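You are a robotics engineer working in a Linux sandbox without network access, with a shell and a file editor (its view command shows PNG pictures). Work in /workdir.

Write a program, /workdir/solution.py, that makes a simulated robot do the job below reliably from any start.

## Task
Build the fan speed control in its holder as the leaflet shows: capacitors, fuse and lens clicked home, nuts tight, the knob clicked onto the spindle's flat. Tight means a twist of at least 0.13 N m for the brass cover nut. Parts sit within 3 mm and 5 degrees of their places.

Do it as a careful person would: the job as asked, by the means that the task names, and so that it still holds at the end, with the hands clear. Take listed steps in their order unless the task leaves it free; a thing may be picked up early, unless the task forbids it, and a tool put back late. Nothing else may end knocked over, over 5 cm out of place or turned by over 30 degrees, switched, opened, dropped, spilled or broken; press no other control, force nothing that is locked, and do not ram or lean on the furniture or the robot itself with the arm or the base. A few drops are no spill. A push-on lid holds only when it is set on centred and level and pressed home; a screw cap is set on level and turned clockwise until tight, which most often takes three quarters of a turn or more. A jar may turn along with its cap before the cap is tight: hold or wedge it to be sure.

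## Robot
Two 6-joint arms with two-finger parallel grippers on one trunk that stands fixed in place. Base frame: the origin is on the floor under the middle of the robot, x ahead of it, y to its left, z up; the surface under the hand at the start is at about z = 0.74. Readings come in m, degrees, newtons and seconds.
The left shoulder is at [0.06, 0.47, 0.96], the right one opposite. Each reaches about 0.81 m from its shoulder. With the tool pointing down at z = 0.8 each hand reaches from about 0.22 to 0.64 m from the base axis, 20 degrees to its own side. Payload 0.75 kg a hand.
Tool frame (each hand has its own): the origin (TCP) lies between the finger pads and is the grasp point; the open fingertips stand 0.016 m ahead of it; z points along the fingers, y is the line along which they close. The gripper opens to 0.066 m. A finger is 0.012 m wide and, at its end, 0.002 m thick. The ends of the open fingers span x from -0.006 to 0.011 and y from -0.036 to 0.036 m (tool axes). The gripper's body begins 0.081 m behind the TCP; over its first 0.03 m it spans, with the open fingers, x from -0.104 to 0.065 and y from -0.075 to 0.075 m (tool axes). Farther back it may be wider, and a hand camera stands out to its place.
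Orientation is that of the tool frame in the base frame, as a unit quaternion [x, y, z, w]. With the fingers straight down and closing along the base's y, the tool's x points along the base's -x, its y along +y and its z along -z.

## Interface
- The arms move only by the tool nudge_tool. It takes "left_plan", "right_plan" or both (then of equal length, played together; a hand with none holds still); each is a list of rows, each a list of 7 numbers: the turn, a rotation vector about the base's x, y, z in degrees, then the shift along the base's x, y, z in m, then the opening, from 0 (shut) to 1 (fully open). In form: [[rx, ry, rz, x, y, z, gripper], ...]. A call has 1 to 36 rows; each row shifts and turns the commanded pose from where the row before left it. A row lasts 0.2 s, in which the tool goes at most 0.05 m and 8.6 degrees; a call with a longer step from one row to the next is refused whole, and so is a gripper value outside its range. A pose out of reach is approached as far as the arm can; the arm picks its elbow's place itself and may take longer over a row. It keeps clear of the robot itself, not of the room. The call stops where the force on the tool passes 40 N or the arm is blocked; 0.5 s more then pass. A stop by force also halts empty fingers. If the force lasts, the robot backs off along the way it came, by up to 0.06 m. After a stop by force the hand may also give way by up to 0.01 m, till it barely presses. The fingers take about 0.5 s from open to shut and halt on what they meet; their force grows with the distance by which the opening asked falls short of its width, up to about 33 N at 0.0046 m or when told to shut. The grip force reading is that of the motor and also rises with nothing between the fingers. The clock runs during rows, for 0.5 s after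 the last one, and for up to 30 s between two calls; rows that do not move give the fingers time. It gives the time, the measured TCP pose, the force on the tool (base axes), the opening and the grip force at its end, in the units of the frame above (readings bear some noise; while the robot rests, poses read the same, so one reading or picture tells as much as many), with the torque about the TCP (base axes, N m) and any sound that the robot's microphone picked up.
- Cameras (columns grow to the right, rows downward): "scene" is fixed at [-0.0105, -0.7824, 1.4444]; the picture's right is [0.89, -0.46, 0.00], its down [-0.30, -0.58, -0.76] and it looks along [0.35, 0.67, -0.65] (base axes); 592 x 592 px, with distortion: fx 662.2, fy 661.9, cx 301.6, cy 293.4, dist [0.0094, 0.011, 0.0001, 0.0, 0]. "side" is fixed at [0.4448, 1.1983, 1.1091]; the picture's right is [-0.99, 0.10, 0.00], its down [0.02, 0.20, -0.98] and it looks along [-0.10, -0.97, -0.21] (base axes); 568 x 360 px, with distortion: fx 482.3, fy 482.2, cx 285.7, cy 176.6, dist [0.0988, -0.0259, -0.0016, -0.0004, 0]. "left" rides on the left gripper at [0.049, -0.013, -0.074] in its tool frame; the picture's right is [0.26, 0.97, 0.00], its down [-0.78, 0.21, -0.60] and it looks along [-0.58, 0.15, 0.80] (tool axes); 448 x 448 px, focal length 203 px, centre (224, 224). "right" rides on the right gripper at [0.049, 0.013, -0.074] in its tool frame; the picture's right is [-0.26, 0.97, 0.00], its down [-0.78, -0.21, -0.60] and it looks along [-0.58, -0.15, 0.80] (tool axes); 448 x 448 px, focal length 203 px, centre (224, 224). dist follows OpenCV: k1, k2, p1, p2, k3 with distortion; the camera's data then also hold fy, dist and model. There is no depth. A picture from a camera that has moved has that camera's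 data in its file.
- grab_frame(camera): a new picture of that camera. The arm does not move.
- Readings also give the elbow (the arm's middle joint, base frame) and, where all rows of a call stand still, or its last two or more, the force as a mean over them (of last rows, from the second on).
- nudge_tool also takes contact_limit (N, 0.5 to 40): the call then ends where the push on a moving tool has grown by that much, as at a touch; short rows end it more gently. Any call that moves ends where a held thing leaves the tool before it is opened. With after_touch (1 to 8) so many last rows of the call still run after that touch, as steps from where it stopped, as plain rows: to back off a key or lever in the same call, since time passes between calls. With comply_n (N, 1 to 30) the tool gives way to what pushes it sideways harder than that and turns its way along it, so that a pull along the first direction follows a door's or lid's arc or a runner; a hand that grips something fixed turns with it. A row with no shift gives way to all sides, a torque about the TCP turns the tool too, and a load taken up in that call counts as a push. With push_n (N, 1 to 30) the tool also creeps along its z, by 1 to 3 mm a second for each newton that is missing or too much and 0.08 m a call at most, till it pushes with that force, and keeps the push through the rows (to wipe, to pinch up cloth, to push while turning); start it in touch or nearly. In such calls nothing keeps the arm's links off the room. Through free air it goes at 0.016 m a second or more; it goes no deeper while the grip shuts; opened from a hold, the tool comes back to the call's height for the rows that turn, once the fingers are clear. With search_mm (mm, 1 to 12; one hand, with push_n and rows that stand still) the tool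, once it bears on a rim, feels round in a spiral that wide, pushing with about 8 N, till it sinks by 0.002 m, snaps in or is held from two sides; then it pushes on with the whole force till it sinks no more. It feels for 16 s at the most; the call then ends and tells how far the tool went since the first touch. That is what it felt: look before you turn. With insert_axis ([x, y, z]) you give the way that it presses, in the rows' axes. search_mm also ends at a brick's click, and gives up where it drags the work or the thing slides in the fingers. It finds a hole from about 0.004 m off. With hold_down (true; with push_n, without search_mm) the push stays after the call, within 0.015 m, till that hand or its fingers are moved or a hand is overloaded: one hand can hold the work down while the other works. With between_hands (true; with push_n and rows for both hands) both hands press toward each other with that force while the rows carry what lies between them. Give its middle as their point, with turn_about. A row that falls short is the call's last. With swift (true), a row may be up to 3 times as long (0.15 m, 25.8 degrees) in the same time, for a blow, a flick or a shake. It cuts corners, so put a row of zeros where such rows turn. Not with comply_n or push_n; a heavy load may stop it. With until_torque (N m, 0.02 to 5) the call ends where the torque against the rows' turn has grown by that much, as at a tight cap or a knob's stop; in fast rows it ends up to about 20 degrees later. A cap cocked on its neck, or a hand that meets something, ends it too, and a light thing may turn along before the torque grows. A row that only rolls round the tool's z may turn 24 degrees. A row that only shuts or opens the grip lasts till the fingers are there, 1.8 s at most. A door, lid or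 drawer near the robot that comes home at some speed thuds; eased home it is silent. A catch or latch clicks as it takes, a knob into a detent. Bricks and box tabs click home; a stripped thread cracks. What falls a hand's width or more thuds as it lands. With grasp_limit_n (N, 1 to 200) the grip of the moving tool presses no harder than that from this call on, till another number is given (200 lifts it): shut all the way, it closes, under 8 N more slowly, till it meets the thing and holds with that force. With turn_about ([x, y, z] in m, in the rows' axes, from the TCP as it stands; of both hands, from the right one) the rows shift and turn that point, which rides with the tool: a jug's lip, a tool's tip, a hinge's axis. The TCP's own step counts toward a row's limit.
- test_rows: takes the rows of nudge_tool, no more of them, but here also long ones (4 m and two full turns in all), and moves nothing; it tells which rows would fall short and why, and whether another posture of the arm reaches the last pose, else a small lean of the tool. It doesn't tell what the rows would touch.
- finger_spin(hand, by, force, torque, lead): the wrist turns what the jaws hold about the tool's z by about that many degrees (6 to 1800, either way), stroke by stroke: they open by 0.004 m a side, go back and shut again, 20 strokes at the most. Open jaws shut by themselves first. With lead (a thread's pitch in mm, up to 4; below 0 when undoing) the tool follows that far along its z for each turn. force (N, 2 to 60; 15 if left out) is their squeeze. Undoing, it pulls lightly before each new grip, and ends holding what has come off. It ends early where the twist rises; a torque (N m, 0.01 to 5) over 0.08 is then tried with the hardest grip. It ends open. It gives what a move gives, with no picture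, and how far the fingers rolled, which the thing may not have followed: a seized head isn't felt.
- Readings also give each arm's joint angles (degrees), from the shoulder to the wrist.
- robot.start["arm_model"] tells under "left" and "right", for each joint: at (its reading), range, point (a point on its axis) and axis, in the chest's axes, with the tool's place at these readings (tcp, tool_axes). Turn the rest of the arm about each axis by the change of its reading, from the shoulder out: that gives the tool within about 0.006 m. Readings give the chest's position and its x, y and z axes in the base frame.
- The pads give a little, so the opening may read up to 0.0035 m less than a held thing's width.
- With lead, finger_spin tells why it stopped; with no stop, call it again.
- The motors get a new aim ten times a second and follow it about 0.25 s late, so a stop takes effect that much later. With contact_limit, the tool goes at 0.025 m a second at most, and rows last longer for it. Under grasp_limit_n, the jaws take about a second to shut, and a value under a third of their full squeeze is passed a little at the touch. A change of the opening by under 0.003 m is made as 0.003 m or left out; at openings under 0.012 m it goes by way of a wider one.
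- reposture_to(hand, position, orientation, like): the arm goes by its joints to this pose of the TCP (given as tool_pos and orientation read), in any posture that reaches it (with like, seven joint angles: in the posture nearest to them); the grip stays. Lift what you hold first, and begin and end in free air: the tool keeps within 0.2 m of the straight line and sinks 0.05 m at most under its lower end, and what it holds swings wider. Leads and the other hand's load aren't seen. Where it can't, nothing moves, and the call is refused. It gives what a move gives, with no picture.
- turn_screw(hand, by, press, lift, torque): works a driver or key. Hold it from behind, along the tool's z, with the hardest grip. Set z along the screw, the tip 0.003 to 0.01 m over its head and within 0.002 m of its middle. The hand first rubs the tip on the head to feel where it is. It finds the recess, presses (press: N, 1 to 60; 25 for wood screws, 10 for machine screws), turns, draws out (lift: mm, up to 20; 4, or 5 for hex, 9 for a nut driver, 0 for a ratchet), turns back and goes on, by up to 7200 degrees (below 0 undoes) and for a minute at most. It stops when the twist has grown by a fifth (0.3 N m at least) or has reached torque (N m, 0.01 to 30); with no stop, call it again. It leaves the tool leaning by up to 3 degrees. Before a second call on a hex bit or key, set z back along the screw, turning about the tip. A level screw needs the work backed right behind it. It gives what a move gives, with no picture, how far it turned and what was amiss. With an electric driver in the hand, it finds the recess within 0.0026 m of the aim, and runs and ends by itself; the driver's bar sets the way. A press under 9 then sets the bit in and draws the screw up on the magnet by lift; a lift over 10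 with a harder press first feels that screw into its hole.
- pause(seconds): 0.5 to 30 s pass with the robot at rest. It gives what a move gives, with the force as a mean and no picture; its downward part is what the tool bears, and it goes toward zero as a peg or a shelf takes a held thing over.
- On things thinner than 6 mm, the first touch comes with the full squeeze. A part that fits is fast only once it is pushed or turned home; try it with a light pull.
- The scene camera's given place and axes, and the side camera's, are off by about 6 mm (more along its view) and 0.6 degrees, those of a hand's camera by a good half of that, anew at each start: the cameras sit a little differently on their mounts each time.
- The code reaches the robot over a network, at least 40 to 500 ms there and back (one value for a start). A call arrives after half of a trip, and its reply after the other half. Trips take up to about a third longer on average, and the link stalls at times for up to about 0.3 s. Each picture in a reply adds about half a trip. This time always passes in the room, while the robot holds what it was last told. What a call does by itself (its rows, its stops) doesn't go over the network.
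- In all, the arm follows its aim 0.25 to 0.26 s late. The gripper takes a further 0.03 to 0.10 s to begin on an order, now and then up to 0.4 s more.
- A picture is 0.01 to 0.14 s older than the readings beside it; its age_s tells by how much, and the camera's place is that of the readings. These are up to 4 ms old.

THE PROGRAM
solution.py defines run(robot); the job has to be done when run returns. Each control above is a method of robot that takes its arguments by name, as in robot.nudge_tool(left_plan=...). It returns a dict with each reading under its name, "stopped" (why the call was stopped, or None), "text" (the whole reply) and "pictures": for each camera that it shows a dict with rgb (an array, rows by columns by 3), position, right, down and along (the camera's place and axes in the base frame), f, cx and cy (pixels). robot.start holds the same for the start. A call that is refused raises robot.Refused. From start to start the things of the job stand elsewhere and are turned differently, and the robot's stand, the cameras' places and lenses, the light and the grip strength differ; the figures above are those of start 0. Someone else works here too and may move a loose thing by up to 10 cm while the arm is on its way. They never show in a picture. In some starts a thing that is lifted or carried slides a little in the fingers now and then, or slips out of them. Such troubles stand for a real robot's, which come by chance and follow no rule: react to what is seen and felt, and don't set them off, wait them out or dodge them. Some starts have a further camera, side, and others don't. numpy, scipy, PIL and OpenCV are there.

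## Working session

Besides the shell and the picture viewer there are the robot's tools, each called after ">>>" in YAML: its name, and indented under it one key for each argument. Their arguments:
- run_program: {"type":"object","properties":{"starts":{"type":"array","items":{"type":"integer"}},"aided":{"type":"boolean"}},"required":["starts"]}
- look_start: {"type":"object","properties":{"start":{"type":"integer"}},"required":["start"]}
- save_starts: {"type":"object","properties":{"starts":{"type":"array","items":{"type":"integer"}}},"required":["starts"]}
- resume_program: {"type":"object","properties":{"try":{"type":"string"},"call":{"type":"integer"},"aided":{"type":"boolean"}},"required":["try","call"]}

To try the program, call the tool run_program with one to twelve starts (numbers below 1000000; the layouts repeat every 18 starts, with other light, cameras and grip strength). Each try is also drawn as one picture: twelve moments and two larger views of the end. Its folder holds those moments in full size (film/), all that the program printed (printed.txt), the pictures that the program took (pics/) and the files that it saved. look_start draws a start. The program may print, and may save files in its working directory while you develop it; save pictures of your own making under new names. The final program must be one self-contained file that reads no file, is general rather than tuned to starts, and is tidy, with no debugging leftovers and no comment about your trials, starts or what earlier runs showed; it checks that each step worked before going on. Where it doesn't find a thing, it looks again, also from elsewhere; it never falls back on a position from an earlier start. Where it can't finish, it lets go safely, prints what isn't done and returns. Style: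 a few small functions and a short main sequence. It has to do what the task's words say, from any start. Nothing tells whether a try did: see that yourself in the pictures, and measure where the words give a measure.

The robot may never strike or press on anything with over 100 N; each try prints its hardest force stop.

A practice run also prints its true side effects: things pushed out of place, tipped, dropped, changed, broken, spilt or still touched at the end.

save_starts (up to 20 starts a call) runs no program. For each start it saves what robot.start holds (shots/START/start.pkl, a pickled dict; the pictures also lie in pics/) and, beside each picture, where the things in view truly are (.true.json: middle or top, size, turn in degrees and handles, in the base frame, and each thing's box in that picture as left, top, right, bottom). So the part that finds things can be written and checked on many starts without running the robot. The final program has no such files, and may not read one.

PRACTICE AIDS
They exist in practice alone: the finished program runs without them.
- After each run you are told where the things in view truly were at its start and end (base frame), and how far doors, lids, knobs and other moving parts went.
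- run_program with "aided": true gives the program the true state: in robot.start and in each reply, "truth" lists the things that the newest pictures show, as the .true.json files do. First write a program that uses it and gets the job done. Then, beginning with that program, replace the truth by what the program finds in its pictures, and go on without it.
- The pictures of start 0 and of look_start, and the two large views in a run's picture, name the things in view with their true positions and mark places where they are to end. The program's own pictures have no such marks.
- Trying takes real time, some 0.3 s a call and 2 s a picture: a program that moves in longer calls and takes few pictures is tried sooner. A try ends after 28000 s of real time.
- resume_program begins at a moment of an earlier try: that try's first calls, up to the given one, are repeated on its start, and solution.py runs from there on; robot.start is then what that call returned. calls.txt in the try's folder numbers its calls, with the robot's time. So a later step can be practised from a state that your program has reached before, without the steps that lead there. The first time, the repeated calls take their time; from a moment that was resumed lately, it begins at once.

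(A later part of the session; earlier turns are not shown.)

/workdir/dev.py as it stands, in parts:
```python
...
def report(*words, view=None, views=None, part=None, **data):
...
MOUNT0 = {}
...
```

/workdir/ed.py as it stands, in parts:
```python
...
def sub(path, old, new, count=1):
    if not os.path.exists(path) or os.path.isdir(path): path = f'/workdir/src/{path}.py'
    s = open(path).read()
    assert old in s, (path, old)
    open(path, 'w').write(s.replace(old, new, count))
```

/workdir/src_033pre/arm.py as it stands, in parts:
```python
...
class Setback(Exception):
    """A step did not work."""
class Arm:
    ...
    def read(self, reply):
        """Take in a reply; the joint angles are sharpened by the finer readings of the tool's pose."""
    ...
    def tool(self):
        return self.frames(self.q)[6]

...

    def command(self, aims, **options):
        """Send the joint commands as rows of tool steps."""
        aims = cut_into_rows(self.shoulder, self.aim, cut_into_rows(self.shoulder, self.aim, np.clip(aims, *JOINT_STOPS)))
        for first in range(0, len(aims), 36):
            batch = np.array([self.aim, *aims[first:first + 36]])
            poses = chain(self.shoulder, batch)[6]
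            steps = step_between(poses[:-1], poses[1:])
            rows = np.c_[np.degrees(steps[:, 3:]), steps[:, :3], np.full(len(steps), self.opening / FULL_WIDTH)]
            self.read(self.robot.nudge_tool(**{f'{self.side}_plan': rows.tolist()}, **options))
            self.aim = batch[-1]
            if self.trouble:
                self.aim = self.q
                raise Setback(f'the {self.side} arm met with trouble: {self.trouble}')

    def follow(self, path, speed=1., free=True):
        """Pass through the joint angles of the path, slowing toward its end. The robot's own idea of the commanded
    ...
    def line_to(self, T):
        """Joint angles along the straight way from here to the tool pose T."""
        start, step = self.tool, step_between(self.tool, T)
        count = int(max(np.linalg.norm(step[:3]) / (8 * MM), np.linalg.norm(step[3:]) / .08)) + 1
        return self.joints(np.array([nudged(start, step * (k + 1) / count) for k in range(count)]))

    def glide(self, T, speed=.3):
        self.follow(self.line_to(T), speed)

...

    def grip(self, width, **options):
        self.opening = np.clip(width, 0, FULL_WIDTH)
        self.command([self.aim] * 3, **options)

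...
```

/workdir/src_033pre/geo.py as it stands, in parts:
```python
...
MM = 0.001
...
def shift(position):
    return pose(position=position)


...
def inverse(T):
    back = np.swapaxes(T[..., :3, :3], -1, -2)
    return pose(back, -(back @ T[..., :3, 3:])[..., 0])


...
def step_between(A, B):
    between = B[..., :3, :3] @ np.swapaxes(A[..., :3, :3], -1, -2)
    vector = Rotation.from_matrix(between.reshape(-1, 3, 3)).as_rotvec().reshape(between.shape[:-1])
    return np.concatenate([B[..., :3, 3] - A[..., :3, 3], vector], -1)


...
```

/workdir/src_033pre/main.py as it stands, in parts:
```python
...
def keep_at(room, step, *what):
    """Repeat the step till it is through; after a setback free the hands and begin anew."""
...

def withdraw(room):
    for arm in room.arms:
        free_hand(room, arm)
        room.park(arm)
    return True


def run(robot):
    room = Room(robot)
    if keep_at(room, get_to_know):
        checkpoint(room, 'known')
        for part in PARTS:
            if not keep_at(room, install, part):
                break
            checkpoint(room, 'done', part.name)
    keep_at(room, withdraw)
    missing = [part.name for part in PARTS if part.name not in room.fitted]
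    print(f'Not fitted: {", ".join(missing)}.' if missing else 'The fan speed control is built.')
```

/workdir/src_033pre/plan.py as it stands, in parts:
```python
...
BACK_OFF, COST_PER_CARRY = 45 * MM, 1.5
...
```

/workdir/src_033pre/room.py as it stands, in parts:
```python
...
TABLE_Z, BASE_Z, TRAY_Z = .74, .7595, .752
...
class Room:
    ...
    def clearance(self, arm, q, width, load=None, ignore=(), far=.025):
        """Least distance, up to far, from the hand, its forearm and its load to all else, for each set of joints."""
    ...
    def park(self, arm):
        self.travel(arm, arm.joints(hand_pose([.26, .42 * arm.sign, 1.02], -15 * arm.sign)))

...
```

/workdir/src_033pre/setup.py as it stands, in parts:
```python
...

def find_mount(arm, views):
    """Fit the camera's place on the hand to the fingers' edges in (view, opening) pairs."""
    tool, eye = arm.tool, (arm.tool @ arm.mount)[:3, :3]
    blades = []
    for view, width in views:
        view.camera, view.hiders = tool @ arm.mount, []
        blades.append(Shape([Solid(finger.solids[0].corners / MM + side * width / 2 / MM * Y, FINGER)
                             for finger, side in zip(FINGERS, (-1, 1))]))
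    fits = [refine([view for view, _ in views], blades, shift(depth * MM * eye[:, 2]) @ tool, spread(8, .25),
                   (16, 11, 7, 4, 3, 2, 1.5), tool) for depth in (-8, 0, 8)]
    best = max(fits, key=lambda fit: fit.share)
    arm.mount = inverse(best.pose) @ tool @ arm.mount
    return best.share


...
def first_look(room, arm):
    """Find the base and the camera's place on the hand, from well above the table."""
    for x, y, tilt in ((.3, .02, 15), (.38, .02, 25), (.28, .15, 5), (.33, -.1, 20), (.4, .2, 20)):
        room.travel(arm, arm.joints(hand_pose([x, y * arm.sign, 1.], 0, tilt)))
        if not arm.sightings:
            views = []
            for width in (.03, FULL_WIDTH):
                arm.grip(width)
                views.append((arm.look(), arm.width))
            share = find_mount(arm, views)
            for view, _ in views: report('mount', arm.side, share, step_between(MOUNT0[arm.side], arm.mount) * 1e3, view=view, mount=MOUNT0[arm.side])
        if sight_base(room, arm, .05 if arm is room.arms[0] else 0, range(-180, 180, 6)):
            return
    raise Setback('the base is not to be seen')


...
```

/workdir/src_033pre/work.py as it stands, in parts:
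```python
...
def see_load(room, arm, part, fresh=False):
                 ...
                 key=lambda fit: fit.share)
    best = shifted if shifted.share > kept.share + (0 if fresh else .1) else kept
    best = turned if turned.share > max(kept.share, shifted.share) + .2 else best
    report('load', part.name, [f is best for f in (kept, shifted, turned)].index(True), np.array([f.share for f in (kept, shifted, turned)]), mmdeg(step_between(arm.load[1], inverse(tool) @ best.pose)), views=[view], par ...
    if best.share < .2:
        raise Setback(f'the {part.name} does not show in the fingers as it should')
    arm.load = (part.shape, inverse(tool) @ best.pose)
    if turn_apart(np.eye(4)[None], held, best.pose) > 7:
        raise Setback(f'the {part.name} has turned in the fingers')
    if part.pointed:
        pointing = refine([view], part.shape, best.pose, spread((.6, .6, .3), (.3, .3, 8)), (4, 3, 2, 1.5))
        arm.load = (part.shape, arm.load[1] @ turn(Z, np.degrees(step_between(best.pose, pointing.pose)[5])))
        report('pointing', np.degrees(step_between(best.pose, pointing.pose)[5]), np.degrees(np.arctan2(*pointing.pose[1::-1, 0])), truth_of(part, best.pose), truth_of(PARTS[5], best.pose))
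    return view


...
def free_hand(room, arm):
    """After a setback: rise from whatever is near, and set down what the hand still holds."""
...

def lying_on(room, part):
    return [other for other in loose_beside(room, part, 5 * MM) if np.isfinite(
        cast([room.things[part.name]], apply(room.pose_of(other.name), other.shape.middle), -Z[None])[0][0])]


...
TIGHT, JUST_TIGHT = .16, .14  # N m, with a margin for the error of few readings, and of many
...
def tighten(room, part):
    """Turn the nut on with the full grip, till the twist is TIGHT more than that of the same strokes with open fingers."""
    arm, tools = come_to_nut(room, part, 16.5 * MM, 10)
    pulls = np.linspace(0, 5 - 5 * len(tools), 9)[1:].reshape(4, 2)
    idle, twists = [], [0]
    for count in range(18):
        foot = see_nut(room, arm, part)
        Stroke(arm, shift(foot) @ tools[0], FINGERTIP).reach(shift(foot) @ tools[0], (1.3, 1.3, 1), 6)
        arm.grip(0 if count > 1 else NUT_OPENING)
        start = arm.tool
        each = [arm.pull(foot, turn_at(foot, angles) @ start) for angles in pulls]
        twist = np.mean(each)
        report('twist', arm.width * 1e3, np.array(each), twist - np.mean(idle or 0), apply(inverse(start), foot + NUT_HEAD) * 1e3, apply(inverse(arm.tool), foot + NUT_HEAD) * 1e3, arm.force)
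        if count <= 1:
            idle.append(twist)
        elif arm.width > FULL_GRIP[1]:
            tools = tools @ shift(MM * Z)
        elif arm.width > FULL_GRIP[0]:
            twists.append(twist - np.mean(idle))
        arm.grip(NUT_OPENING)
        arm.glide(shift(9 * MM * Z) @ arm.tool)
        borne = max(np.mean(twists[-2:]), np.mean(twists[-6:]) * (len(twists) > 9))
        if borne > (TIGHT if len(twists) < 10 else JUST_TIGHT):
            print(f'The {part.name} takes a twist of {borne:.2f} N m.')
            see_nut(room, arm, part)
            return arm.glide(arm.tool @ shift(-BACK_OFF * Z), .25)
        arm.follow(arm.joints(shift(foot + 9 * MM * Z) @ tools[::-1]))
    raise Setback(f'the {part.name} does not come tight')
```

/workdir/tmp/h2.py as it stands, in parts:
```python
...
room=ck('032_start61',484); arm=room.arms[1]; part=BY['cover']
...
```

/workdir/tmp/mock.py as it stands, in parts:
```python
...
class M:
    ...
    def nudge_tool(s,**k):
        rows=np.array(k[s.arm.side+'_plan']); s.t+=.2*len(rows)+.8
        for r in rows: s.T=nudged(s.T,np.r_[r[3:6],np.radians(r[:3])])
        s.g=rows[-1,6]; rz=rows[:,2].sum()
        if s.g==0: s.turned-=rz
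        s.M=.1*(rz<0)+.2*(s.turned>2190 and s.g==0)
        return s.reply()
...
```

```bash
cd /workdir && for d in runs/032_start* runs/03[01]_start* runs/028_start*; do awk -v d=$d '/ gripped /{f=1} / load /{ if (!f && $0 !~ / 0 \[/) print d, $0; f=0 }' $d/printed.txt; done | sed 's/  */ /g' | cut -c6-150; cat tmp/t3b.out | cut -c1-200
```

```text
032_start55 365 load blue capacitor 1 [0.38 0.64 0.66] [ 0.36 -0.13 0.18 -0.04 -0. -0.04]
032_start55 587 load yellow capacitor 1 [0.3 0.52 0.6 ] [-0.77 -0.05 -0.39 0.05 0. -0.05]
032_start55 971 load fuse 1 [0.31 0.56 0.61] [ 0.59 0. 0.3 0.04 0. -0.05]
032_start56 360 load blue capacitor 1 [0.56 0.7 0.73] [ 0.26 -0.14 0.14 -0.14 0. 0.07]
032_start56 536 load yellow capacitor 1 [0.39 0.57 0.64] [ 1.61 -0.1 0.85 0.06 -0. 0.07]
032_start59 246 load blue capacitor 1 [0.36 0.65 0.67] [ 0.52 0.12 0.28 0.26 -0. -0.25]
032_start59 503 load yellow capacitor 1 [0.48 0.69 0.71] [ 0.51 -0.11 0.26 0.19 -0. 0.05]
032_start59 2640 load knob 1 [0.3 0.45 0.57] [-0.95 -0.29 -0.5 0.05 -0. -0.12]
032_start60 640 load yellow capacitor 1 [0.59 0.7 0.71] [ 0.32 -0.07 0.17 -0.07 -0. -0.11]
032_start60 730 load red capacitor 1 [0.5 0.63 0.64] [ 0.2 -0.26 0.11 0.12 0. -0.14]
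032_start61 337 load blue capacitor 1 [0.64 0.77 0.78] [ 0.25 -0.16 0.12 -0.09 0. 0.09]
032_start61 555 load yellow capacitor 1 [0.65 0.77 0.76] [ 0.28 -0.13 0.14 0.14 0. -0.01]
032_start61 982 load fuse 1 [0.39 0.64 0.64] [ 0.56 0.36 0.28 0.22 0. -0.06]
032_start61 1419 load cover 2 [0.49 0.52 0.77] [ 1.27 -0.14 2.35 0.75 3.44 0.25]
032_start65 812 load fuse 1 [0.29 0.53 0.54] [ 0.49 -0.13 0.24 -0.16 -0. 0.04]
032_start65 908 load contact disc 1 [0.26 0.39 0.5 ] [ 1.44 0.19 0.71 1.03 -0.01 -2.48]
032_start65 919 load contact disc 1 [0.35 0.52 0.65] [-0.12 0.06 -0.06 1.73 0.01 -3.69]
032_start65 1108 load spring 1 [0.52 0.77 0.76] [ 0.66 0.11 0.32 0.08 -0. 0.02]
032_start65 1227 load cover 2 [0.52 0.58 0.79] [ 0.32 -0.11 1.55 0.88 1.8 0.4 ]
032_start66 359 load blue capacitor 1 [0.72 0.82 0.82] [ 0.23 -0.06 0.12 0.15 0. -0.21]
032_start66 522 load yellow capacitor 1 [0.47 0.74 0.74] [ 0.63 -0.32 0.33 0.06 0. -0.13]
032_start66 534 load yellow capacitor 1 [0.47 0.58 0.62] [-0.42 0.12 -0.22 -0.05 -0. 0.04]
032_start66 1140 load contact disc 1 [0.07 0.38 0.2 ] [ 6.97 -0.34 3.68 -0.54 -0. -0.07]
032_start66 1586 load spindle 1 [0.3 0.52 0.52] [-3.04 0.01 -1.6 -0.06 -0. 0.09]
032_start66 1726 load spindle 1 [0.29 0.45 0.44] [-0.45 0.09 -0.24 -0.07 -0. 0.02]
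032_start66 3854 load knob 1 [0.4 0.58 0.59] [-0.27 0.44 -0.15 -0.06 -0. 0.47]
032_start67 642 load yellow capacitor 1 [0.62 0.73 0.76] [-0.16 0.1 -0.08 0.23 0. 0.23]
032_start67 1043 load fuse 1 [0.34 0.61 0.67] [ 1.69 0.21 0.84 0.02 0. -0.08]
032_start67 1054 load fuse 1 [0.5 0.62 0.66] [-0.64 -0.13 -0.32 -0. 0. 0.05]
032_start68 516 load yellow capacitor 1 [0.49 0.7 0.72] [ 0.4 -0.16 0.2 -0.04 0. -0.02]
032_start68 824 load fuse 1 [0.35 0.49 0.57] [ 0.69 -0.15 0.38 -0.1 -0. -0.18]
032_start68 937 load fuse 1 [0.26 0.52 0.6 ] [-1.09 0.12 -0.59 -0.05 0. 0.13]
032_start69 375 load blue capacitor 1 [0.54 0.67 0.68] [-0.32 0.05 -0.18 0.41 -0. 0.12]
032_start69 1039 load fuse 1 [0.41 0.52 0.62] [-0.44 -0.15 -0.24 -0.05 0. 0.11]
032_start69 1350 load spring 1 [0.49 0.62 0.6 ] [ 0.39 -0.04 0.2 -0.05 -0. -0.01]
032_start69 1480 load cover 2 [0.47 0.51 0.76] [ 0.58 -0.01 1.22 0.28 2.19 0.12]
032_start70 2900 load knob 1 [0.46 0.59 0.63] [ 0.06 -0.59 0.03 -0.35 0. -0.75]
032_start71 345 load blue capacitor 1 [0.66 0.76 0.72] [ 0.23 0.02 0.12 0.02 0. -0.12]
032_start71 2833 load knob 1 [0.44 0.59 0.58] [-0.59 0.29 -0.3 0.05 0. -0.3 ]
030_start2 3027 load knob 1 [0.35 0.61 0.62] [-0.58 0.4 -0.32 0.15 -0. 0.52]
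031_start2 2999 load knob 1 [0.43 0.63 0.65] [-0.44 0.28 -0.24 -0.1 -0. 0.16]
028_start36 1065 load fuse 1 [0.43 0.6 0.67] [ 0.57 0.05 0.3 0.05 0. -0.08]
028_start36 1465 load cover 1 [0.54 0.65 0.74] [ 0.32 0.09 0.46 -0.4 0. -0.2 ]
028_start39 837 load fuse 1 [0.39 0.54 0.63] [ 0.45 0.02 0.21 0.1 -0. -0.24]
028_start39 970 load fuse 1 [0.53 0.64 0.69] [ 0.29 0. 0.14 -0.02 0. -0. ]
028_start39 1275 load spring 1 [0.54 0.64 0.67] [-0.18 -0.15 -0.09 -0.06 0. -0.01]
028_start40 327 load blue capacitor 1 [0.49 0.62 0.78] [ 0.29 0.03 0.14 0.04 -0. -0.1 ]
028_start40 505 load yellow capacitor 1 [0.24 0.56 0.64] [-1.28 0.11 -0.67 0.08 0. 0.11]
028_start40 647 load yellow capacitor 1 [0.24 0.47 0.56] [ 1.4 -0.12 0.74 0.21 -0. -0.04]
028_start40 1214 load spring 1 [0.58 0.69 0.72] [-0.28 -0.13 -0.15 -0.01 -0. 0. ]
028_start40 2678 load knob 1 [0.42 0.57 0.59] [-0.44 0.06 -0.23 -0.12 -0. -0.01]
028_start43 311 load blue capacitor 1 [0.5 0.71 0.73] [ 0.31 -0.1 0.16 -0.07 -0. 0.08]
028_start43 450 load blue capacitor 1 [0.37 0.66 0.66] [-1.59 0.13 -0.82 0.12 0. -0.07]
028_start43 944 load yellow capacitor 1 [0.49 0.65 0.66] [-0.46 -0.1 -0.24 0.12 0. -0.02]
028_start44 836 load fuse 1 [0.47 0.6 0.63] [ 0.63 0.16 0.31 0.18 0. -0.3 ]
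028_start44 1274 load cover 2 [0.46 0.51 0.71] [0.77 0.03 1.46 0.05 2.12 0.12]
028_start45 565 load yellow capacitor 1 [0.42 0.59 0.65] [ 1.46 -0.26 0.75 0.32 0. 0.14]
028_start45 903 load fuse 1 [0.32 0.45 0.44] [ 0.66 -0.19 0.34 -0.14 0. -0.24]
028_start45 1159 load spindle 1 [0.5 0.63 0.64] [ 0.04 -0.23 0.02 0.39 -0. 0.42]
028_start45 2406 load far nut 1 [0.55 0.67 0.7 ] [ 0.27 -0.09 0.14 -0.02 0. 0. ]
028_start48 371 load blue capacitor 1 [0.46 0.67 0.73] [ 0.31 -0.11 0.16 0.08 -0. -0.12]
028_start48 537 load yellow capacitor 1 [0.3 0.57 0.69] [ 0.25 -0.41 0.13 0.03 0. -0.17]
028_start49 1066 load contact disc 2 [0.55 0.54 0.78] [-1.11 -0.06 0.31 -0.18 -5.15 0.07]
028_start49 1210 load spindle 1 [0.17 0.44 0.46] [ 2.57 0.35 1.19 -0.24 0. 0.51]
028_start49 1222 load spindle 1 [0.19 0.36 0.42] [ 2.68 -0.09 1.24 0.1 -0. 0.21]
028_start51 511 load yellow capacitor 1 [0.57 0.67 0.7 ] [-0.52 0.1 -0.27 0.07 -0. 0.03]
028_start51 1148 load cover 2 [0.42 0.49 0.76] [1.64 0.03 3.15 0.79 4.61 0.33]
028_start52 614 load yellow capacitor 1 [0.48 0.68 0.69] [-0.61 -0.03 -0.29 -0.09 -0. -0.05]
028_start52 2294 load far nut 1 [0.51 0.62 0.74] [-0.31 0.26 -0.15 -0.03 0. -0.07]
== 032_start66 [ 0.5751 -0.0708]
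blue cap 13.1s r w34+20 [h-158 t0 top]>[h135 t0 low] | r w34+20 [h-45 t45 low]>[h-0 t45 top] q12=68,39 lean0.0
yellow c 12.3s r w21+20 [h50 t38 top]>[h-0 t52 low] | r w11+20 [h90 t45 low]>[h88 t45 top] q12=66,42 lean2.0
red capa 2.6s r w26+20 [h18 t38 top]>[h-0 t52 low] q12=59,63 lean0.0
fuse     3.6s r w34+13 [h67 t24 top]>[h90 t30 top] | l w26+20 [h-90 t37 top]>[h-90 t52 low] q12=67,43 lean0.0
```

```bash
cd /workdir && cat ed.py && cat src/geo.py src/kin.py src/solid.py
```

```text
import os
def sub(path, old, new, count=1):
    if not os.path.exists(path) or os.path.isdir(path): path = f'/workdir/src/{path}.py'
    s = open(path).read()
    assert old in s, (path, old)
    open(path, 'w').write(s.replace(old, new, count))
from collections import namedtuple
from contextlib import contextmanager
from functools import cached_property
from itertools import islice, product

import numpy as np
import cv2
from scipy.optimize import least_squares
from scipy.spatial import ConvexHull
from scipy.spatial.transform import Rotation

MM = 0.001
X, Y, Z = np.eye(3)


# ---------------------------------------------------------------- poses (4 x 4, single or stacked)

def unit(v):
    return v / np.maximum(np.linalg.norm(v, axis=-1, keepdims=True), 1e-12)


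def pose(rotation=np.eye(3), position=np.zeros(3)):
    rotation, position = np.asarray(rotation, float), np.asarray(position, float)
    out = np.zeros(np.broadcast_shapes(rotation.shape[:-2], position.shape[:-1]) + (4, 4))
    out[..., :3, :3], out[..., :3, 3], out[..., 3, 3] = rotation, position, 1
    return out


def shift(position):
    return pose(position=position)


def turn(axis, degrees):
    angle, K = np.radians(np.asarray(degrees, float))[..., None, None], cross_matrix(axis)
    return pose(np.eye(3) + np.sin(angle) * K + (1 - np.cos(angle)) * (K @ K))


def turn_at(point, degrees):
    """A turn about the vertical at the point."""
    return shift(point) @ turn(Z, degrees) @ shift(-point)


def inverse(T):
    back = np.swapaxes(T[..., :3, :3], -1, -2)
    return pose(back, -(back @ T[..., :3, 3:])[..., 0])


def apply(T, points):
    return points @ np.swapaxes(T[..., :3, :3], -1, -2) + (T[:3, 3] if T.ndim == 2 else T[..., None, :3, 3])


def nudged(T, step):
    """T shifted by step[:3] and turned about its own origin by the rotation vector step[3:]."""
    return pose(Rotation.from_rotvec(step[3:]).as_matrix() @ T[:3, :3], T[:3, 3] + step[:3])


def step_between(A, B):
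    between = B[..., :3, :3] @ np.swapaxes(A[..., :3, :3], -1, -2)
    vector = Rotation.from_matrix(between.reshape(-1, 3, 3)).as_rotvec().reshape(between.shape[:-1])
    return np.concatenate([B[..., :3, 3] - A[..., :3, 3], vector], -1)


def cross_matrix(v):
    return np.array([[0, -v[2], v[1]], [v[2], 0, -v[0]], [-v[1], v[0], 0]])


# ---------------------------------------------------------------- arm kinematics

UPPER_ARM, FOREARM, HAND = np.array([0.0595, 0, 0.3]), 0.3, 0.1997
JOINT_AXES = (Z, Y, Y, Z, Y, Z)
JOINT_LOW = np.array([-170, -100, 22, -165, 12, -168.])
JOINT_HIGH = np.array([170, 69.3, 165, 165, 120, 168.])
JOINT_STOPS = JOINT_LOW - [4, 3, 8, 9, 9, 6], JOINT_HIGH + [4, .5, 9, 9, 5, 6]


def chain(shoulder, q):
    """Frames of the six joints and of the tool at joint angles q (degrees)."""
    links = (shoulder, 0 * Z, UPPER_ARM, FOREARM * Z, 0 * Z, 0 * Z)
    T, frames = np.eye(4), []
    for k in range(6):
        T = T @ shift(links[k]) @ turn(JOINT_AXES[k], q[..., k])
        frames.append(T)
    return frames + [T @ shift(HAND * Z)]


def jacobian(shoulder, q):
    """Shift and turn of the tool for each radian of each joint."""
    frames = chain(shoulder, q)
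    axes = np.array([F[:3, :3] @ a for F, a in zip(frames, JOINT_AXES)])
    levers = frames[6][:3, 3] - np.array([F[:3, 3] for F in frames[:6]])
    return np.c_[np.cross(axes, levers), axes].T


def joints_for(shoulder, T):
    """Joint angles (elbow up, wrist bent down) that give the tool poses T."""
    wrist = T[..., :3, 3] - HAND * T[..., :3, 2] - shoulder
    span, upper = np.linalg.norm(wrist, axis=-1), np.linalg.norm(UPPER_ARM)
    bend = np.arccos(np.clip((span ** 2 - upper ** 2 - FOREARM ** 2) / (2 * upper * FOREARM), -1, 1))
    crank = np.arctan2(UPPER_ARM[0], UPPER_ARM[2])
    lean = np.arccos(wrist[..., 2] / span) - np.arctan2(FOREARM * np.sin(bend), upper + FOREARM * np.cos(bend))
    q0, q1, q2 = np.degrees([np.arctan2(wrist[..., 1], wrist[..., 0]), lean - crank, bend + crank])
    R = inverse(turn(Z, q0) @ turn(Y, q1 + q2)) @ T
    q3, q4, q5 = np.degrees([np.arctan2(R[..., 1, 2], R[..., 0, 2]), np.arccos(np.clip(R[..., 2, 2], -1, 1)),
                             np.arctan2(R[..., 2, 1], -R[..., 2, 0])])
    return np.stack([q0, q1, q2, q3, q4, q5], -1)


def hand_pose(position, heading=0., tilt=0., flip=0.):
    """Tool pose whose fingers point down, tilted toward the heading; flip 180 puts the camera on top."""
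    return shift(position) @ turn(Z, heading) @ turn(Y, 180 - np.asarray(tilt, float)) @ turn(Z, flip)


def gravity_load(shoulder, q):
    """Torque (N m) of the arm's own weight on each joint."""
    frames, load = chain(shoulder, q), np.zeros(np.shape(q))
    for link, centre, mass in ((1, (.02, 0, .2), .8), (2, (0, 0, .17), .75), (5, (-.01, 0, .07), .9)):
        point = (frames[link] @ np.r_[centre, 1])[..., :3]
        for k in range(6 if link == 5 else link + 1):
            moment = np.cross(point - frames[k][..., :3, 3], -9.81 * mass * Z)
            load[..., k] += (moment * (frames[k][..., :3, :3] @ JOINT_AXES[k])).sum(-1)
    return load


# ---------------------------------------------------------------- shapes made of convex solids (given in mm)

class Solid:
    """A convex solid with one paint, its face planes and points along its edges."""

    def __init__(self, corners, paint, spacing=1.5):
        corners = np.asarray(corners, float) * MM
        hull = ConvexHull(corners)
        self.paint, self.corners = paint, corners[hull.vertices]
        self.planes, face = np.unique(hull.equations.round(9), axis=0, return_inverse=True)
        self.middle = (corners.min(0) + corners.max(0)) / 2
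        self.radius = np.linalg.norm(corners - self.middle, axis=1).max()
        rows = []
        for i, k in np.argwhere(face[hull.neighbors] > face[:, None]):
            a, b = corners[np.delete(hull.simplices[i], k)]
            length = np.linalg.norm(b - a)
            count = max(1, round(length / (spacing * MM)))
            normals = self.planes[[face[i], face[hull.neighbors[i, k]]], :3].ravel()
            rows += [np.r_[a + (b - a) * (n + .5) / count, (b - a) / count, normals]
                     for n in range(count) if length > .2 * MM]
        self.edges = np.reshape(rows, (-1, 4, 3))


def block(x, y, z, paint, spacing=1.5):
    return Solid([(a, b, c) for a in x for b in y for c in z], paint, spacing)


def lathe(profile, paint, at=(0, 0), sides=24):
    """A solid of revolution about z from (radius, height) pairs."""
    angles = np.arange(sides) * 2 * np.pi / sides
    ring = np.c_[np.cos(angles), np.sin(angles)] * (1 + 3.3 / sides ** 2)
    return Solid([(*(point * r + at), z) for r, z in profile for point in ring], paint)


def rod(radius, z, paint, at=(0, 0), sides=24):
    return lathe([(radius, z[0]), (radius, z[1])], paint, at, sides)


class Shape:
    def __init__(self, solids):
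        self.solids = solids
        self.edges = np.concatenate([s.edges for s in solids])
        self.owner = np.concatenate([np.full(len(s.edges), k) for k, s in enumerate(solids)])
        self.corners = np.concatenate([s.corners for s in solids])
        self.middles = np.array([s.middle for s in solids])
        self.radii = np.array([s.radius for s in solids])
        self.low, self.high = self.corners.min(0), self.corners.max(0)
        self.middle = (self.low + self.high) / 2

    def distance(self, points, far=.03):
        """About how far the points lie outside the shape; infinite for those farther than far from its box."""
        distance = np.full(points.shape[:-1], np.inf)
        beyond = np.maximum(self.low - points, points - self.high)
        near = (beyond[..., 0] < far) & (beyond[..., 1] < far) & (beyond[..., 2] < far)
        if near.any():
            inner = np.float32(np.c_[points[near], np.ones(near.sum())].T)
            distance[near] = np.min([(np.float32(solid.planes) @ inner).max(0) for solid in self.solids], 0)
        return distance

    @cached_property
    def patches(self):
        """Small pieces that make up the outer surface: their middles, normals times areas, and paints."""
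        random, rows = np.random.default_rng(0), []
        area = np.prod(np.sort(self.high - self.low)[1:]) / 110
        for solid in self.solids:
            triangles = solid.corners[ConvexHull(solid.corners).simplices]
            normals = np.cross(triangles[:, 1] - triangles[:, 0], triangles[:, 2] - triangles[:, 0]) / 2
            normals *= np.sign(((triangles[:, 0] - solid.corners.mean(0)) * normals).sum(1))[:, None]
            areas = np.cumsum(np.linalg.norm(normals, axis=1))
            count = max(12, int(areas[-1] / area))
            picks = np.searchsorted(areas, (np.arange(count) + .5) / count * areas[-1])
            points = (random.dirichlet(np.ones(3), count)[:, None] @ triangles[picks])[:, 0]
            rows.append(np.c_[points, unit(normals[picks]) * areas[-1] / count, np.full(count, solid.paint)])
        rows = np.concatenate(rows)
        rows = rows[self.distance(rows[:, :3] + unit(rows[:, 3:6]) * .2 * MM) > .1 * MM]
        return rows[:, :3], rows[:, 3:6], rows[:, 6].astype(int)

    def skin(self, spacing):
        """Points about so many mm apart all over the shape's surface."""
        points = [self.corners]
        for solid in self.solids:
            for triangle in solid.corners[ConvexHull(solid.corners).simplices]:
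                n = int(np.ptp(triangle, axis=0).max() / (spacing * MM) * 2) + 1
                points.append(np.array([(i, j, n - i - j) for i in range(n + 1) for j in range(n + 1 - i)]) @ triangle / n)
        points = np.concatenate(points)
        return points[np.unique(np.round(points / (spacing * MM)), axis=0, return_index=True)[1]]

    @cached_property
    def skin_points(self):
        return self.skin(max(3, (self.high - self.low).max() / MM / 16))

    def outline(self, eye):
        """Mask of the edge points that show as an edge from the point eye."""
        point, _, one, two = self.edges.transpose(1, 0, 2)
        faces_one, faces_two = ((eye - point) * one).sum(1) > 0, ((eye - point) * two).sum(1) > 0
        return (faces_one != faces_two) | (faces_one & ((one * two).sum(1) < .8))


def cast(scene, eye, rays):
    """Distance to, and paint of, the first thing that each ray meets in a list of (shape, pose)."""
    depth, paint = np.full(len(rays), np.inf), np.full(len(rays), -1)
    for shape, T in scene:
        origin, ways = (eye - T[:3, 3]) @ T[:3, :3], rays @ T[:3, :3]
        offset = shape.middles - origin
        near = (offset ** 2).sum(1) - np.maximum(ways @ offset.T, 0) ** 2 < shape.radii ** 2
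        for k in np.flatnonzero(near.any(0)):
            solid, index = shape.solids[k], np.flatnonzero(near[:, k])
            slope = ways[index] @ solid.planes[:, :3].T + 1e-15
            t = -(solid.planes[:, :3] @ origin + solid.planes[:, 3]) / slope
            enter, leave = np.where(slope < 0, t, 0).max(1), np.where(slope > 0, t, np.inf).min(1)
            hit = (enter < leave) & (enter < depth[index])
            depth[index[hit]], paint[index[hit]] = enter[hit], solid.paint
    return depth, paint
```

```bash
cd /workdir && cat src/vision.py src/models.py; cat tmp/t3b.out | cut -c1-200
```

```text
# ---------------------------------------------------------------- pictures

BARE, TABLE, WOOD, BROWN, BOARD, RED, YELLOW, BLUE, WHITE, BRASS, STEEL, BLACK, CREAM, FINGER, BACKDROP, COIL = range(-1, 15)
FAMILIES = (WHITE, STEEL, COIL, CREAM, BLACK, BARE), (YELLOW, BRASS), (RED,), (BLUE,), (WOOD,), (BLACK, BROWN)
# paint: colour (log red/green, log green/blue), its least and greatest share, its spread, and the
# darkest and lightest log brightness beside the table's
PAINTS = {TABLE: ((-.21, .09), .85, 1.25, .04, -1.1, .5), WOOD: ((.16, .25), .8, 1.2, .04, -.7, .6),
          BROWN: ((.17, .02), .65, 1.35, .045, -1., -.1), BOARD: ((-.55, .24), .7, 1.15, .07, -.9, .3),
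          RED: ((.8, .03), .5, 1.7, .12, -.9, .7), YELLOW: ((.16, .83), .62, 1.6, .1, -.6, .8),
          BLUE: ((-.38, -.47), .45, 1.5, .11, -1., .6), WHITE: ((-.04, -.05), 0, 2.5, .045, -.05, 1.),
          BRASS: ((.2, .58), .76, 1.7, .08, -.9, .7), STEEL: ((.03, .05), -1, 2, .06, -.8, .5),
          BLACK: ((-.04, -.08), 0, 1.5, .06, -3., -.42), CREAM: ((.01, .09), .7, 1.5, .05, -.25, .8),
          FINGER: ((-.03, -.05), 0, 2, .06, -3., -.3), BACKDROP: ((0, -.03), -2, 2.5, .045, -.3, 1.),
          COIL: ((.03, .05), -1, 2, .22, -3., 1.)}
PAIRS = np.array([[1., -1, 0], [0, 1, -1]]).T
Fit = namedtuple('Fit', 'pose information share length')


class View:
    """A hand camera's picture, with the camera's pose and the things that may hide others in it."""

    def __init__(self, picture, camera, fingers, table_colour):
        self.rgb = picture['rgb'].astype(np.float32)
        self.focal, self.centre = picture['f'], np.array([picture['cx'], picture['cy']]) - .5
        self.camera, self.fingers, self.maps = camera, fingers, {}
        self.expect([])
        logs = np.log(cv2.GaussianBlur(self.rgb, (0, 0), .7) + 12)
        colour = np.dstack([logs @ PAIRS, logs.max(2)]).astype(np.float32)
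        self.table_colour = table_colour
        if table_colour is None:
            green = (colour[..., 0] < -.05) & (colour[..., 1] > .05) & (colour[..., 1] - colour[..., 0] > .22)
            self.table_colour = np.median(colour[green], 0) if green.any() else np.r_[PAINTS[TABLE][0], 5]
        for tolerance in (.09, .05):
            table = np.linalg.norm(colour[..., :2] - self.table_colour[:2], axis=2) < tolerance
            if table.mean() > .03:
                self.table_colour = np.r_[np.median(colour[table, :2], 0), np.percentile(colour[table, 2], 65)]
        self.colour = np.float16(colour - self.table_colour + [*PAINTS[TABLE][0], 0])

    def project(self, points):
        local = (points - self.camera[:3, 3]) @ self.camera[:3, :3]
        return local[..., :2] / np.maximum(local[..., 2:], 1e-3) * self.focal + self.centre

    def rays(self, pixels):
        return unit(np.c_[(pixels - self.centre) / self.focal, np.ones(len(pixels))]) @ self.camera[:3, :3].T

    def inside(self, pixels, border=3):
        return (np.abs(pixels - self.centre) < self.centre - border).all(-1)

    def expect(self, things, beyond=TABLE):
        """Note which known things the picture should show, besides the fingers, and what lies beyond them."""
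        self.hiders = self.fingers + list(things)
        size = self.rgb.shape[0]
        grid = np.stack(np.meshgrid(*[np.arange(1.5, size, 4)] * 2), -1)
        depth, paint = cast(self.hiders, self.camera[:3, 3], self.rays(grid.reshape(-1, 2)))
        self.expected = np.where(np.isfinite(depth), paint, beyond).reshape(grid.shape[:2])

    def unexplained(self, paint):
        """0 where a finger, the backdrop or a known thing of about this paint should be, else 1."""
        alike = [FINGER, BACKDROP] + [other for family in FAMILIES if paint in family for other in family]
        known = np.float32(np.isin(self.expected, alike))
        if paint == COIL:
            return np.float32(cv2.resize(known, self.rgb.shape[:2]) < .3)
        return 1 - cv2.resize(cv2.dilate(known, np.ones((3, 3))), self.rgb.shape[:2], interpolation=cv2.INTER_NEAREST)

    def strangeness(self):
        """How unlike each pixel is to what should be there, from 0 to 1."""
        spread_out = lambda mask: cv2.resize(cv2.dilate(np.float32(mask), np.ones((3, 3))), self.rgb.shape[:2])
        return 1 - np.max([spread_out(self.expected == paint) * (np.sqrt(self.likeness(paint)) if paint in PAINTS else 1)
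                           for paint in np.unique(self.expected)], 0)

    def likeness(self, paint):
        """How much each pixel looks like the paint, from 0 to 1."""
        if paint not in self.maps:
            hue, least, most, spread, darkest, lightest = PAINTS[paint]
            red, green, light = cv2.split(np.float32(self.colour))
            share = np.clip((red * hue[0] + green * hue[1]) / (hue[0] ** 2 + hue[1] ** 2), least, most)
            off = ((red - share * hue[0]) ** 2 + (green - share * hue[1]) ** 2) / spread ** 2
            like = np.exp(-.5 * (off + ((light - light.clip(darkest, lightest)) / .15) ** 2))
            if paint == COIL:
                like = np.maximum(like * fine_pattern(self.rgb), self.likeness(STEEL))
            self.maps[paint] = np.uint8(255 * like + .5)
        return self.maps[paint] * np.float32(1 / 255)


def fine_pattern(rgb):
    """How much light and dark alternate within a few pixels, from 0 to 1."""
    light, disc = np.log(rgb.mean(2) + 20), cv2.getStructuringElement(cv2.MORPH_ELLIPSE, (5, 5))
    swing = cv2.morphologyEx(light, cv2.MORPH_CLOSE, disc) - cv2.morphologyEx(light, cv2.MORPH_OPEN, disc)
    swing = cv2.GaussianBlur(cv2.morphologyEx(swing, cv2.MORPH_CLOSE, disc), (0, 0), .7)
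    return swing ** 2 / (swing ** 2 + .25 ** 2)


def sample(image, pixels):
    pixels = pixels.astype(np.float32)
    return cv2.remap(image, pixels[..., 0], pixels[..., 1], cv2.INTER_LINEAR, borderMode=cv2.BORDER_REPLICATE)


def seen_edges(view, shape, T):
    """The shape's edge points in sight: place, pixel, tangent in pixels and the paints on both sides."""
    eye = view.camera[:3, 3]
    edges = shape.edges[shape.outline(apply(inverse(T), eye))]
    points = apply(T, edges[:, 0])
    pixels = view.project(points)
    keep = view.inside(pixels)
    points, pixels = points[keep], pixels[keep]
    tangents = view.project(points + edges[keep, 1] @ T[:3, :3].T) - pixels
    across = 1.2 * unit(tangents) @ [[0, 1], [-1, 0]]
    rays = view.rays(np.concatenate([pixels, pixels - across, pixels + across]))
    own_depth, own_paint = (a.reshape(3, -1) for a in cast([(shape, T)], eye, rays))
    depth, paint = (a.reshape(3, -1) for a in cast(view.hiders, eye, rays))
    distance = np.linalg.norm(points - eye, axis=1)
    keep = (own_depth[0] > distance - .3 * MM) & (depth.min(0) > distance - .5 * MM) & (paint != FINGER).all(0)
    paints = np.where(own_depth < depth, own_paint, paint)[1:]
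    return points[keep], pixels[keep], tangents[keep], paints[:, keep]


def edge_candidates(view, pixels, tangents, paints, reach):
    """For each edge point the three likeliest offsets of the edge in the picture, with their scores."""
    along = unit(tangents)[:, None]
    steps = np.arange(-np.ceil(reach) - 2, np.ceil(reach) + 2.1, .5)
    lines = pixels[:, None] + steps[:, None] * (along @ [[0, 1], [-1, 0]])
    profile = sum(sample(view.rgb, lines + k * along) for k in (-.8, 0, .8)) / 3
    change = np.linalg.norm(profile[:, 5:-1] - profile[:, 1:-5] + profile[:, 4:-2] - profile[:, 2:-4], axis=2)
    change /= np.sqrt(profile[:, 3:-3].mean(2) + 20)
    looks = np.zeros(paints.shape + steps.shape)
    for paint in np.unique(paints[paints >= 0]):
        rows = (paints == paint).any(0)
        like = sample(view.likeness(paint), lines[rows])
        for side in (0, 1):
            mine, theirs = paints[side, rows, None], paints[1 - side, rows, None]
            backing = (mine <= WOOD) & (theirs == paint) & (mine != paint)
            looks[side, rows] = np.maximum(looks[side, rows], (mine == paint) * like + backing * (1 - .8 * like) * np.where(mine < 0, 1, .7))
    before, peak, after = change[:, :-2], change[:, 1:-1], change[:, 2:]
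    score = ((peak >= before) & (peak > after)) * peak ** 2 / (peak ** 2 + 9)
    score = score * (.25 + .75 * looks[0, :, :-8]) * (.25 + .75 * looks[1, :, 8:])
    offset = steps[4:-4] + .25 * (before - after) / np.minimum(before - 2 * peak + after, -1e-6)
    best = np.argsort(-score, axis=1)[:, :3]
    return np.take_along_axis(offset, best, 1), np.take_along_axis(score, best, 1)


def edge_terms(view, shape, T, reach):
    """How each edge point moves across itself with the pose, where it may lie, and its weight."""
    points, pixels, tangents, paints = seen_edges(view, shape, T)
    if len(points) == 0:
        return np.zeros((0, 6)), np.zeros((0, 3)), np.zeros((0, 3)), np.zeros(0)
    across = unit(tangents) @ [[0, 1], [-1, 0]]
    slope = np.stack([((view.project(points + 1e-6 * e) - pixels) * across).sum(1) for e in np.eye(3)], 1) * 1e6
    slope = np.c_[slope, np.cross(points - T[:3, 3], slope)]
    weight = np.minimum(np.linalg.norm(tangents, axis=1) / 3, 1)
    return (slope, *edge_candidates(view, pixels, tangents, paints, reach), weight)


def spread(shifts, turns, frame=np.eye(4)):
    """Information matrix of a pose that is known to so many mm and degrees along the frame's axes."""
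    sigma = np.r_[np.ones(3) * shifts * MM, np.radians(np.ones(3) * turns)]
    axes = np.kron(np.eye(2), frame[:3, :3])
    return axes @ np.diag(sigma ** -2.) @ axes.T


def refine(views, shape, T, prior, reaches=(5, 3, 2, 1.5), centre=None):
    """Fit the pose to the edges in the views. Gives the pose, its information, the share of edges found and their length."""
    centre = T if centre is None else centre
    shapes = shape if isinstance(shape, list) else [shape] * len(views)
    for reach in reaches:
        terms = [edge_terms(view, seen, T, reach) for view, seen in zip(views, shapes)]
        slope, offset, score, weight = (np.concatenate(part) for part in zip(*terms))
        step, pull = np.zeros(6), prior @ step_between(T, centre)
        for sigma in np.geomspace(reach / 1.5, max(reach / 4, .45), 5):
            belief = score * np.exp(-.5 * ((offset - (slope @ step)[:, None]) / sigma) ** 2)
            belief /= belief.sum(1, keepdims=True) + .08
            found = weight * belief.sum(1)
            information = slope.T @ (slope * found[:, None])
            step = np.linalg.solve(information + prior, slope.T @ (weight * (belief * offset).sum(1)) + pull)
        T = nudged(T, step)
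    return Fit(T, information, found.sum() / (weight.sum() + 2), weight.sum())


# ---------------------------------------------------------------- the hand, the base and the parts

def finger_shape(side, margin=0.):
    m = margin
    blade = [(x, y, 15.5 + m) for x in (8.25 + m, -1.4 - m) for y in (.1 - m, 2.5 + m)]
    blade += [(19 + m, 4.6 - m, -35), (19 + m, 23 + m, -35), (-24.4 - m, 6.3 - m, -50), (-24.4 - m, 25 + m, -50)]
    knuckle = [(x, y, z) for y in (5 - m, 30 + m) for x, z in
               ((18, -34), (28 + m, -46), (29 + m, -55), (22, -81), (-20, -81), (-26 - m, -55), (-23, -50))]
    return Shape([Solid(np.multiply(corners, (1, side, 1)), FINGER) for corners in (blade, knuckle)])


def fingers_at(tool, width, shapes):
    return [(shape, tool @ shift(side * width / 2 * Y)) for shape, side in zip(shapes, (-1, 1))]


def pad(x, y, half_x, half_y, paint):
    return block((x - half_x, x + half_x), (y - half_y, y + half_y), (-.1, .04), paint)


def base_shape():
    solids = [block((-54.8, 54.8), (-84.7, 84.7), (-7, 0), BROWN, 2.5), block((-43.5, 45), (7.1, 81.1), (-.1, .02), BOARD),
              pad(28.5, 42, 8.2, 18.2, BLUE), pad(0, 42, 7.2, 16.2, YELLOW), pad(-28.5, 42, 6.7, 14.2, RED),
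              pad(0, 71, 17.5, 7.1, WHITE), rod(6.4, (0, 10), BRASS, (0, -38)), rod(2.25, (0, 7), STEEL, (-18.7, -38), 12)]
    for side in (-1, 1):
        sockets = ((28.5, 42 + 12 * side), (0, 42 + 10 * side), (-28.5, 42 + 8 * side), (11 * side, 71))
        solids += [rod(4.05, (0, 7), BRASS, at, 16) for at in sockets]
        solids += [rod(2.15, (0, 36.5), STEEL, (43.6 * side, 8), 12),
                   lathe([(2.45, 36.5), (2.45, 48.5), (1.5, 50.5)], STEEL, (43.6 * side, 8), 12)]
    return Shape(solids)


def holder_shape():
    solids = [block((-67.5, 67.5), (-97.8, 97.8), (-19, -7), WOOD, 2.5)]
    for side in (-1, 1):
        solids += [block((55.5 * side, 67.5 * side), (-44.7, 44.7), (-7, -2.2), WOOD, 2.5),
                   block((-29.7, 29.7), (85.5 * side, 97.8 * side), (-7, -2.2), WOOD, 2.5)]
        solids += [rod(3.5, (-7.1, -6.8), STEEL, (61.5 * side, y), 12) for y in (-91.5, 91.5)]
    return Shape(solids)


FINGERS = [finger_shape(side) for side in (-1, 1)]
FINGER_MASKS = [finger_shape(side, 1.) for side in (-1, 1)]
BASE, HOLDER = base_shape(), holder_shape()
FIXTURE = Shape(BASE.solids + HOLDER.solids)
TRAY = Shape([block((-75, 75), (-120, 120), (-12, 0), WOOD, 3), block((34, 49), (-13, 112), (0, 8), WOOD, 3),
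              block((20, 63), (-54, -38.5), (0, 8), WOOD, 3), block((34, 46), (-99, -87), (0, 10), BARE, 50)]
             + [rod(2, (0, 10), STEEL, (-43, y), 8) for y in (14, 54, 94)])
LEAFLET, ANY_LEAFLET = (Shape([Solid([(x, y, z) for y in (-half, half) for x, z in ((0, 0), (121, 0), (121, 295))], BACKDROP, 6)])
                        for half in (210, 340))
LEAFLET_FOOT = Shape([block((0, 100), (-210, 210), (0, 2), BACKDROP, 99), block((-15, 100), (-225, 225), (0, 1), TABLE, 99)])
HAND_BODY = Shape([block(x, y, z, FINGER, 50) for x, y, z in (
    ((-106, -58), (-25, 25), (-140, -81)), ((-60, -15), (-25, 25), (-140, -95)), ((-24, 24), (-75, 75), (-102, -81)),
    ((-30, 30), (-42, 42), (-150, -95)), ((20, 66), (-28, 28), (-110, -74)))] + [rod(42, (-235, -140), FINGER, sides=8)])
STAND = Shape([block((-200, 188), (-650, 650), (700, 838), BACKDROP, 500)])
== 032_start66 [ 0.5751 -0.0708]
blue cap 13.1s r w34+20 [h-158 t0 top]>[h135 t0 low] | r w34+20 [h-45 t45 low]>[h-0 t45 top] q12=68,39 lean0.0
yellow c 12.3s r w21+20 [h50 t38 top]>[h-0 t52 low] | r w11+20 [h90 t45 low]>[h88 t45 top] q12=66,42 lean2.0
red capa 2.6s r w26+20 [h18 t38 top]>[h-0 t52 low] q12=59,63 lean0.0
fuse     3.6s r w34+13 [h67 t24 top]>[h90 t30 top] | l w26+20 [h-90 t37 top]>[h-90 t52 low] q12=67,43 lean0.0
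contact  13.3s l w56+10 [h-139 t7 top]>[h-95 t8 top] | r w56+10 [h25 t30 top]>[h70 t30 top] q12=53,65 lean0.0
spindle  0.3s r w6+20 [h-62 t30 top]>[h60 t30 top] q12=50,68 lean0.0
spring   5.4s r w13+20 [h-43 t30 top]>[h-0 t30 top] q12=52,64 lean0.0
cover    2.0s l w54+12 [h-6 t23 top]>[h-0 t23 top] | r w54+12 [h-0 t23 top]>[h-0 t23 top] q12=53,55 lean0.0
near nut 2.2s r w18+20 [h-21 t37 low]>[h-0 t52 top] q12=48,78 lean0.0 | sweep r 135 h105 t30 low q2=39 | sweep r 50 h65 t20 low q2=54
far nut  1.1s r w18+20 [h39 t30 low]>[h-0 t60 top] q12=59,59 lean0.0 | sweep r 75 h70 t40 low q2=39 | sweep r 50 h60 t35 low q2=36
lens     0.6s r w16+20 [h47 t38 top]>[h60 t38 top] q12=58,50 lean0.0
knob     0.6s r w31+20 [h45 t30 top]>[h10 t30 top] q12=46,69 lean0.0
```

```bash
cd /workdir && cat > tmp/e40.py <<'EOF'
from ed import sub
sub('work', """        raise Setback(f'the {part.name} has turned in the fingers')
""", """        raise Setback(f'the {part.name} has turned in the fingers')
    if best is shifted and not fresh and np.linalg.norm(step_between(held, best.pose)[:3]) > 2.7 * MM:
        raise Setback(f'the {part.name} has slid in the fingers')
""")
sub('work', "    for count in range(18):\n        foot = see_nut", "    for count in range(24):\n        foot = see_nut")
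sub('work', "if borne > (TIGHT if len(twists) < 10 else JUST_TIGHT):", "if borne > (TIGHT if len(twists) < 16 else JUST_TIGHT):")
sub('work', """def lying_on(room, part):""", """def sink_and_let_go(room, arm):
    \"\"\"The last resort for a load that can't be brought to a free spot: leave it on whatever is below.\"\"\"
    way = arm.line_to(shift((TABLE_Z - arm.tool[2, 3]) * Z) @ arm.tool)
    down = np.argmin(room.clearance(arm, way, arm.width, arm.load) > 4 * MM)
    arm.load = None
    with suppress(Setback):
        arm.follow(way[:down + 1], .2)
    with suppress(Setback):
        arm.grip(arm.width + 13 * MM)
        arm.glide(arm.tool @ shift(-BACK_OFF * Z), .25)


def lying_on(room, part):""")
sub('geo', "from contextlib import contextmanager", "from contextlib import contextmanager, suppress")
sub('main', """def withdraw(room):
    for arm in room.arms:
        free_hand(room, arm)
        room.park(arm)
    return True
""", """def withdraw(room):
    for arm in room.arms:
        room.park(arm)
    return True
""")
sub('main', """    keep_at(room, withdraw)
    missing""", """    if not keep_at(room, withdraw):
        for arm in room.arms:
            if arm.load:
                sink_and_let_go(room, arm)
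        keep_at(room, withdraw)
    missing""")
sub('arm', """            self.read(self.robot.nudge_tool(**{f'{self.side}_plan': rows.tolist()}, **options))
""", """            try:
                self.read(self.robot.nudge_tool(**{f'{self.side}_plan': rows.tolist()}))
            except self.robot.Refused as refusal:
                self.trouble = str(refusal)
""")
sub('arm', "def command(self, aims, **options):", "def command(self, aims):")
sub('arm', "def grip(self, width, **options):", "def grip(self, width):")
sub('arm', "self.command([self.aim] * 3, **options)", "self.command([self.aim] * 3)")
sub('setup', """            share = find_mount(arm, views)
            for view, _ in views: report('mount', arm.side, share, step_between(MOUNT0[arm.side], arm.mount) * 1e3, view=view, mount=MOUNT0[arm.side])
""", """            find_mount(arm, views)
""")
sub('setup', """    arm.mount = inverse(best.pose) @ tool @ arm.mount
    return best.share
""", """    arm.mount = inverse(best.pose) @ tool @ arm.mount
""")
EOF
./py tmp/e40.py; grep -n "options)\|, \*\*" src/*.py | head; grep -n "grip(" src/*.py | cut -c1-140; grep -n "report(\|checkpoint(" src/*.py | grep -v -E "^\S+\s+(report|checkpoint)\(" ; cat tmp/t3b.out | tail -26 | cut -c1-200
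```

```text
src/plan.py:67:                return min(options)
src/plan.py:69:    return min(options)
src/arm.py:156:    def grip(self, width):
src/setup.py:81:                arm.grip(width)
src/work.py:56:    arm.grip(0)
src/work.py:59:        arm.grip(carry.opening)
src/work.py:71:    arm.grip(next((width for width in arm.width + np.array([20, 13]) * MM
src/work.py:102:        arm.grip(arm.width + 10 * MM)
src/work.py:122:        arm.grip(arm.width + 13 * MM)
src/work.py:298:        arm.grip(0)
src/work.py:374:        arm.grip(0)
src/work.py:378:        arm.grip(NUT_OPENING)
src/work.py:391:        arm.grip(0 if count > 1 else NUT_OPENING)
src/work.py:402:        arm.grip(NUT_OPENING)
src/setup.py:152:    for view in views: report('survey', view=view)
src/work.py:276:        if fit: report('turn', part.name, arm.side, describe(view.camera), fit.share, mmdeg(step_between(home, fit.pose)), truth_of(part, home), views=[view], part=part, T=fit.pose)
== 032_start66 [ 0.5751 -0.0708]
blue cap 13.1s r w34+20 [h-158 t0 top]>[h135 t0 low] | r w34+20 [h-45 t45 low]>[h-0 t45 top] q12=68,39 lean0.0
yellow c 12.3s r w21+20 [h50 t38 top]>[h-0 t52 low] | r w11+20 [h90 t45 low]>[h88 t45 top] q12=66,42 lean2.0
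red capa 2.6s r w26+20 [h18 t38 top]>[h-0 t52 low] q12=59,63 lean0.0
fuse     3.6s r w34+13 [h67 t24 top]>[h90 t30 top] | l w26+20 [h-90 t37 top]>[h-90 t52 low] q12=67,43 lean0.0
contact  13.3s l w56+10 [h-139 t7 top]>[h-95 t8 top] | r w56+10 [h25 t30 top]>[h70 t30 top] q12=53,65 lean0.0
spindle  0.3s r w6+20 [h-62 t30 top]>[h60 t30 top] q12=50,68 lean0.0
spring   5.4s r w13+20 [h-43 t30 top]>[h-0 t30 top] q12=52,64 lean0.0
cover    2.0s l w54+12 [h-6 t23 top]>[h-0 t23 top] | r w54+12 [h-0 t23 top]>[h-0 t23 top] q12=53,55 lean0.0
near nut 2.2s r w18+20 [h-21 t37 low]>[h-0 t52 top] q12=48,78 lean0.0 | sweep r 135 h105 t30 low q2=39 | sweep r 50 h65 t20 low q2=54
far nut  1.1s r w18+20 [h39 t30 low]>[h-0 t60 top] q12=59,59 lean0.0 | sweep r 75 h70 t40 low q2=39 | sweep r 50 h60 t35 low q2=36
lens     0.6s r w16+20 [h47 t38 top]>[h60 t38 top] q12=58,50 lean0.0
knob     0.6s r w31+20 [h45 t30 top]>[h10 t30 top] q12=46,69 lean0.0
== 032_start67 [ 0.5649 -0.0137]
blue cap 9.7s r w34+20 [h42 t15 top]>[h90 t15 top] | l w34+20 [h-90 t45 low]>[h-1 t45 top] q12=68,38 lean2.0
yellow c 24.1s r w30+20 [h-40 t7 top]>[h-135 t8 top] | r w21+20 [h-45 t37 top]>[h-0 t53 low] | l w11+20 [h-90 t45 low]>[h-87 t45 top] q12=67,40 lean2.0
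```

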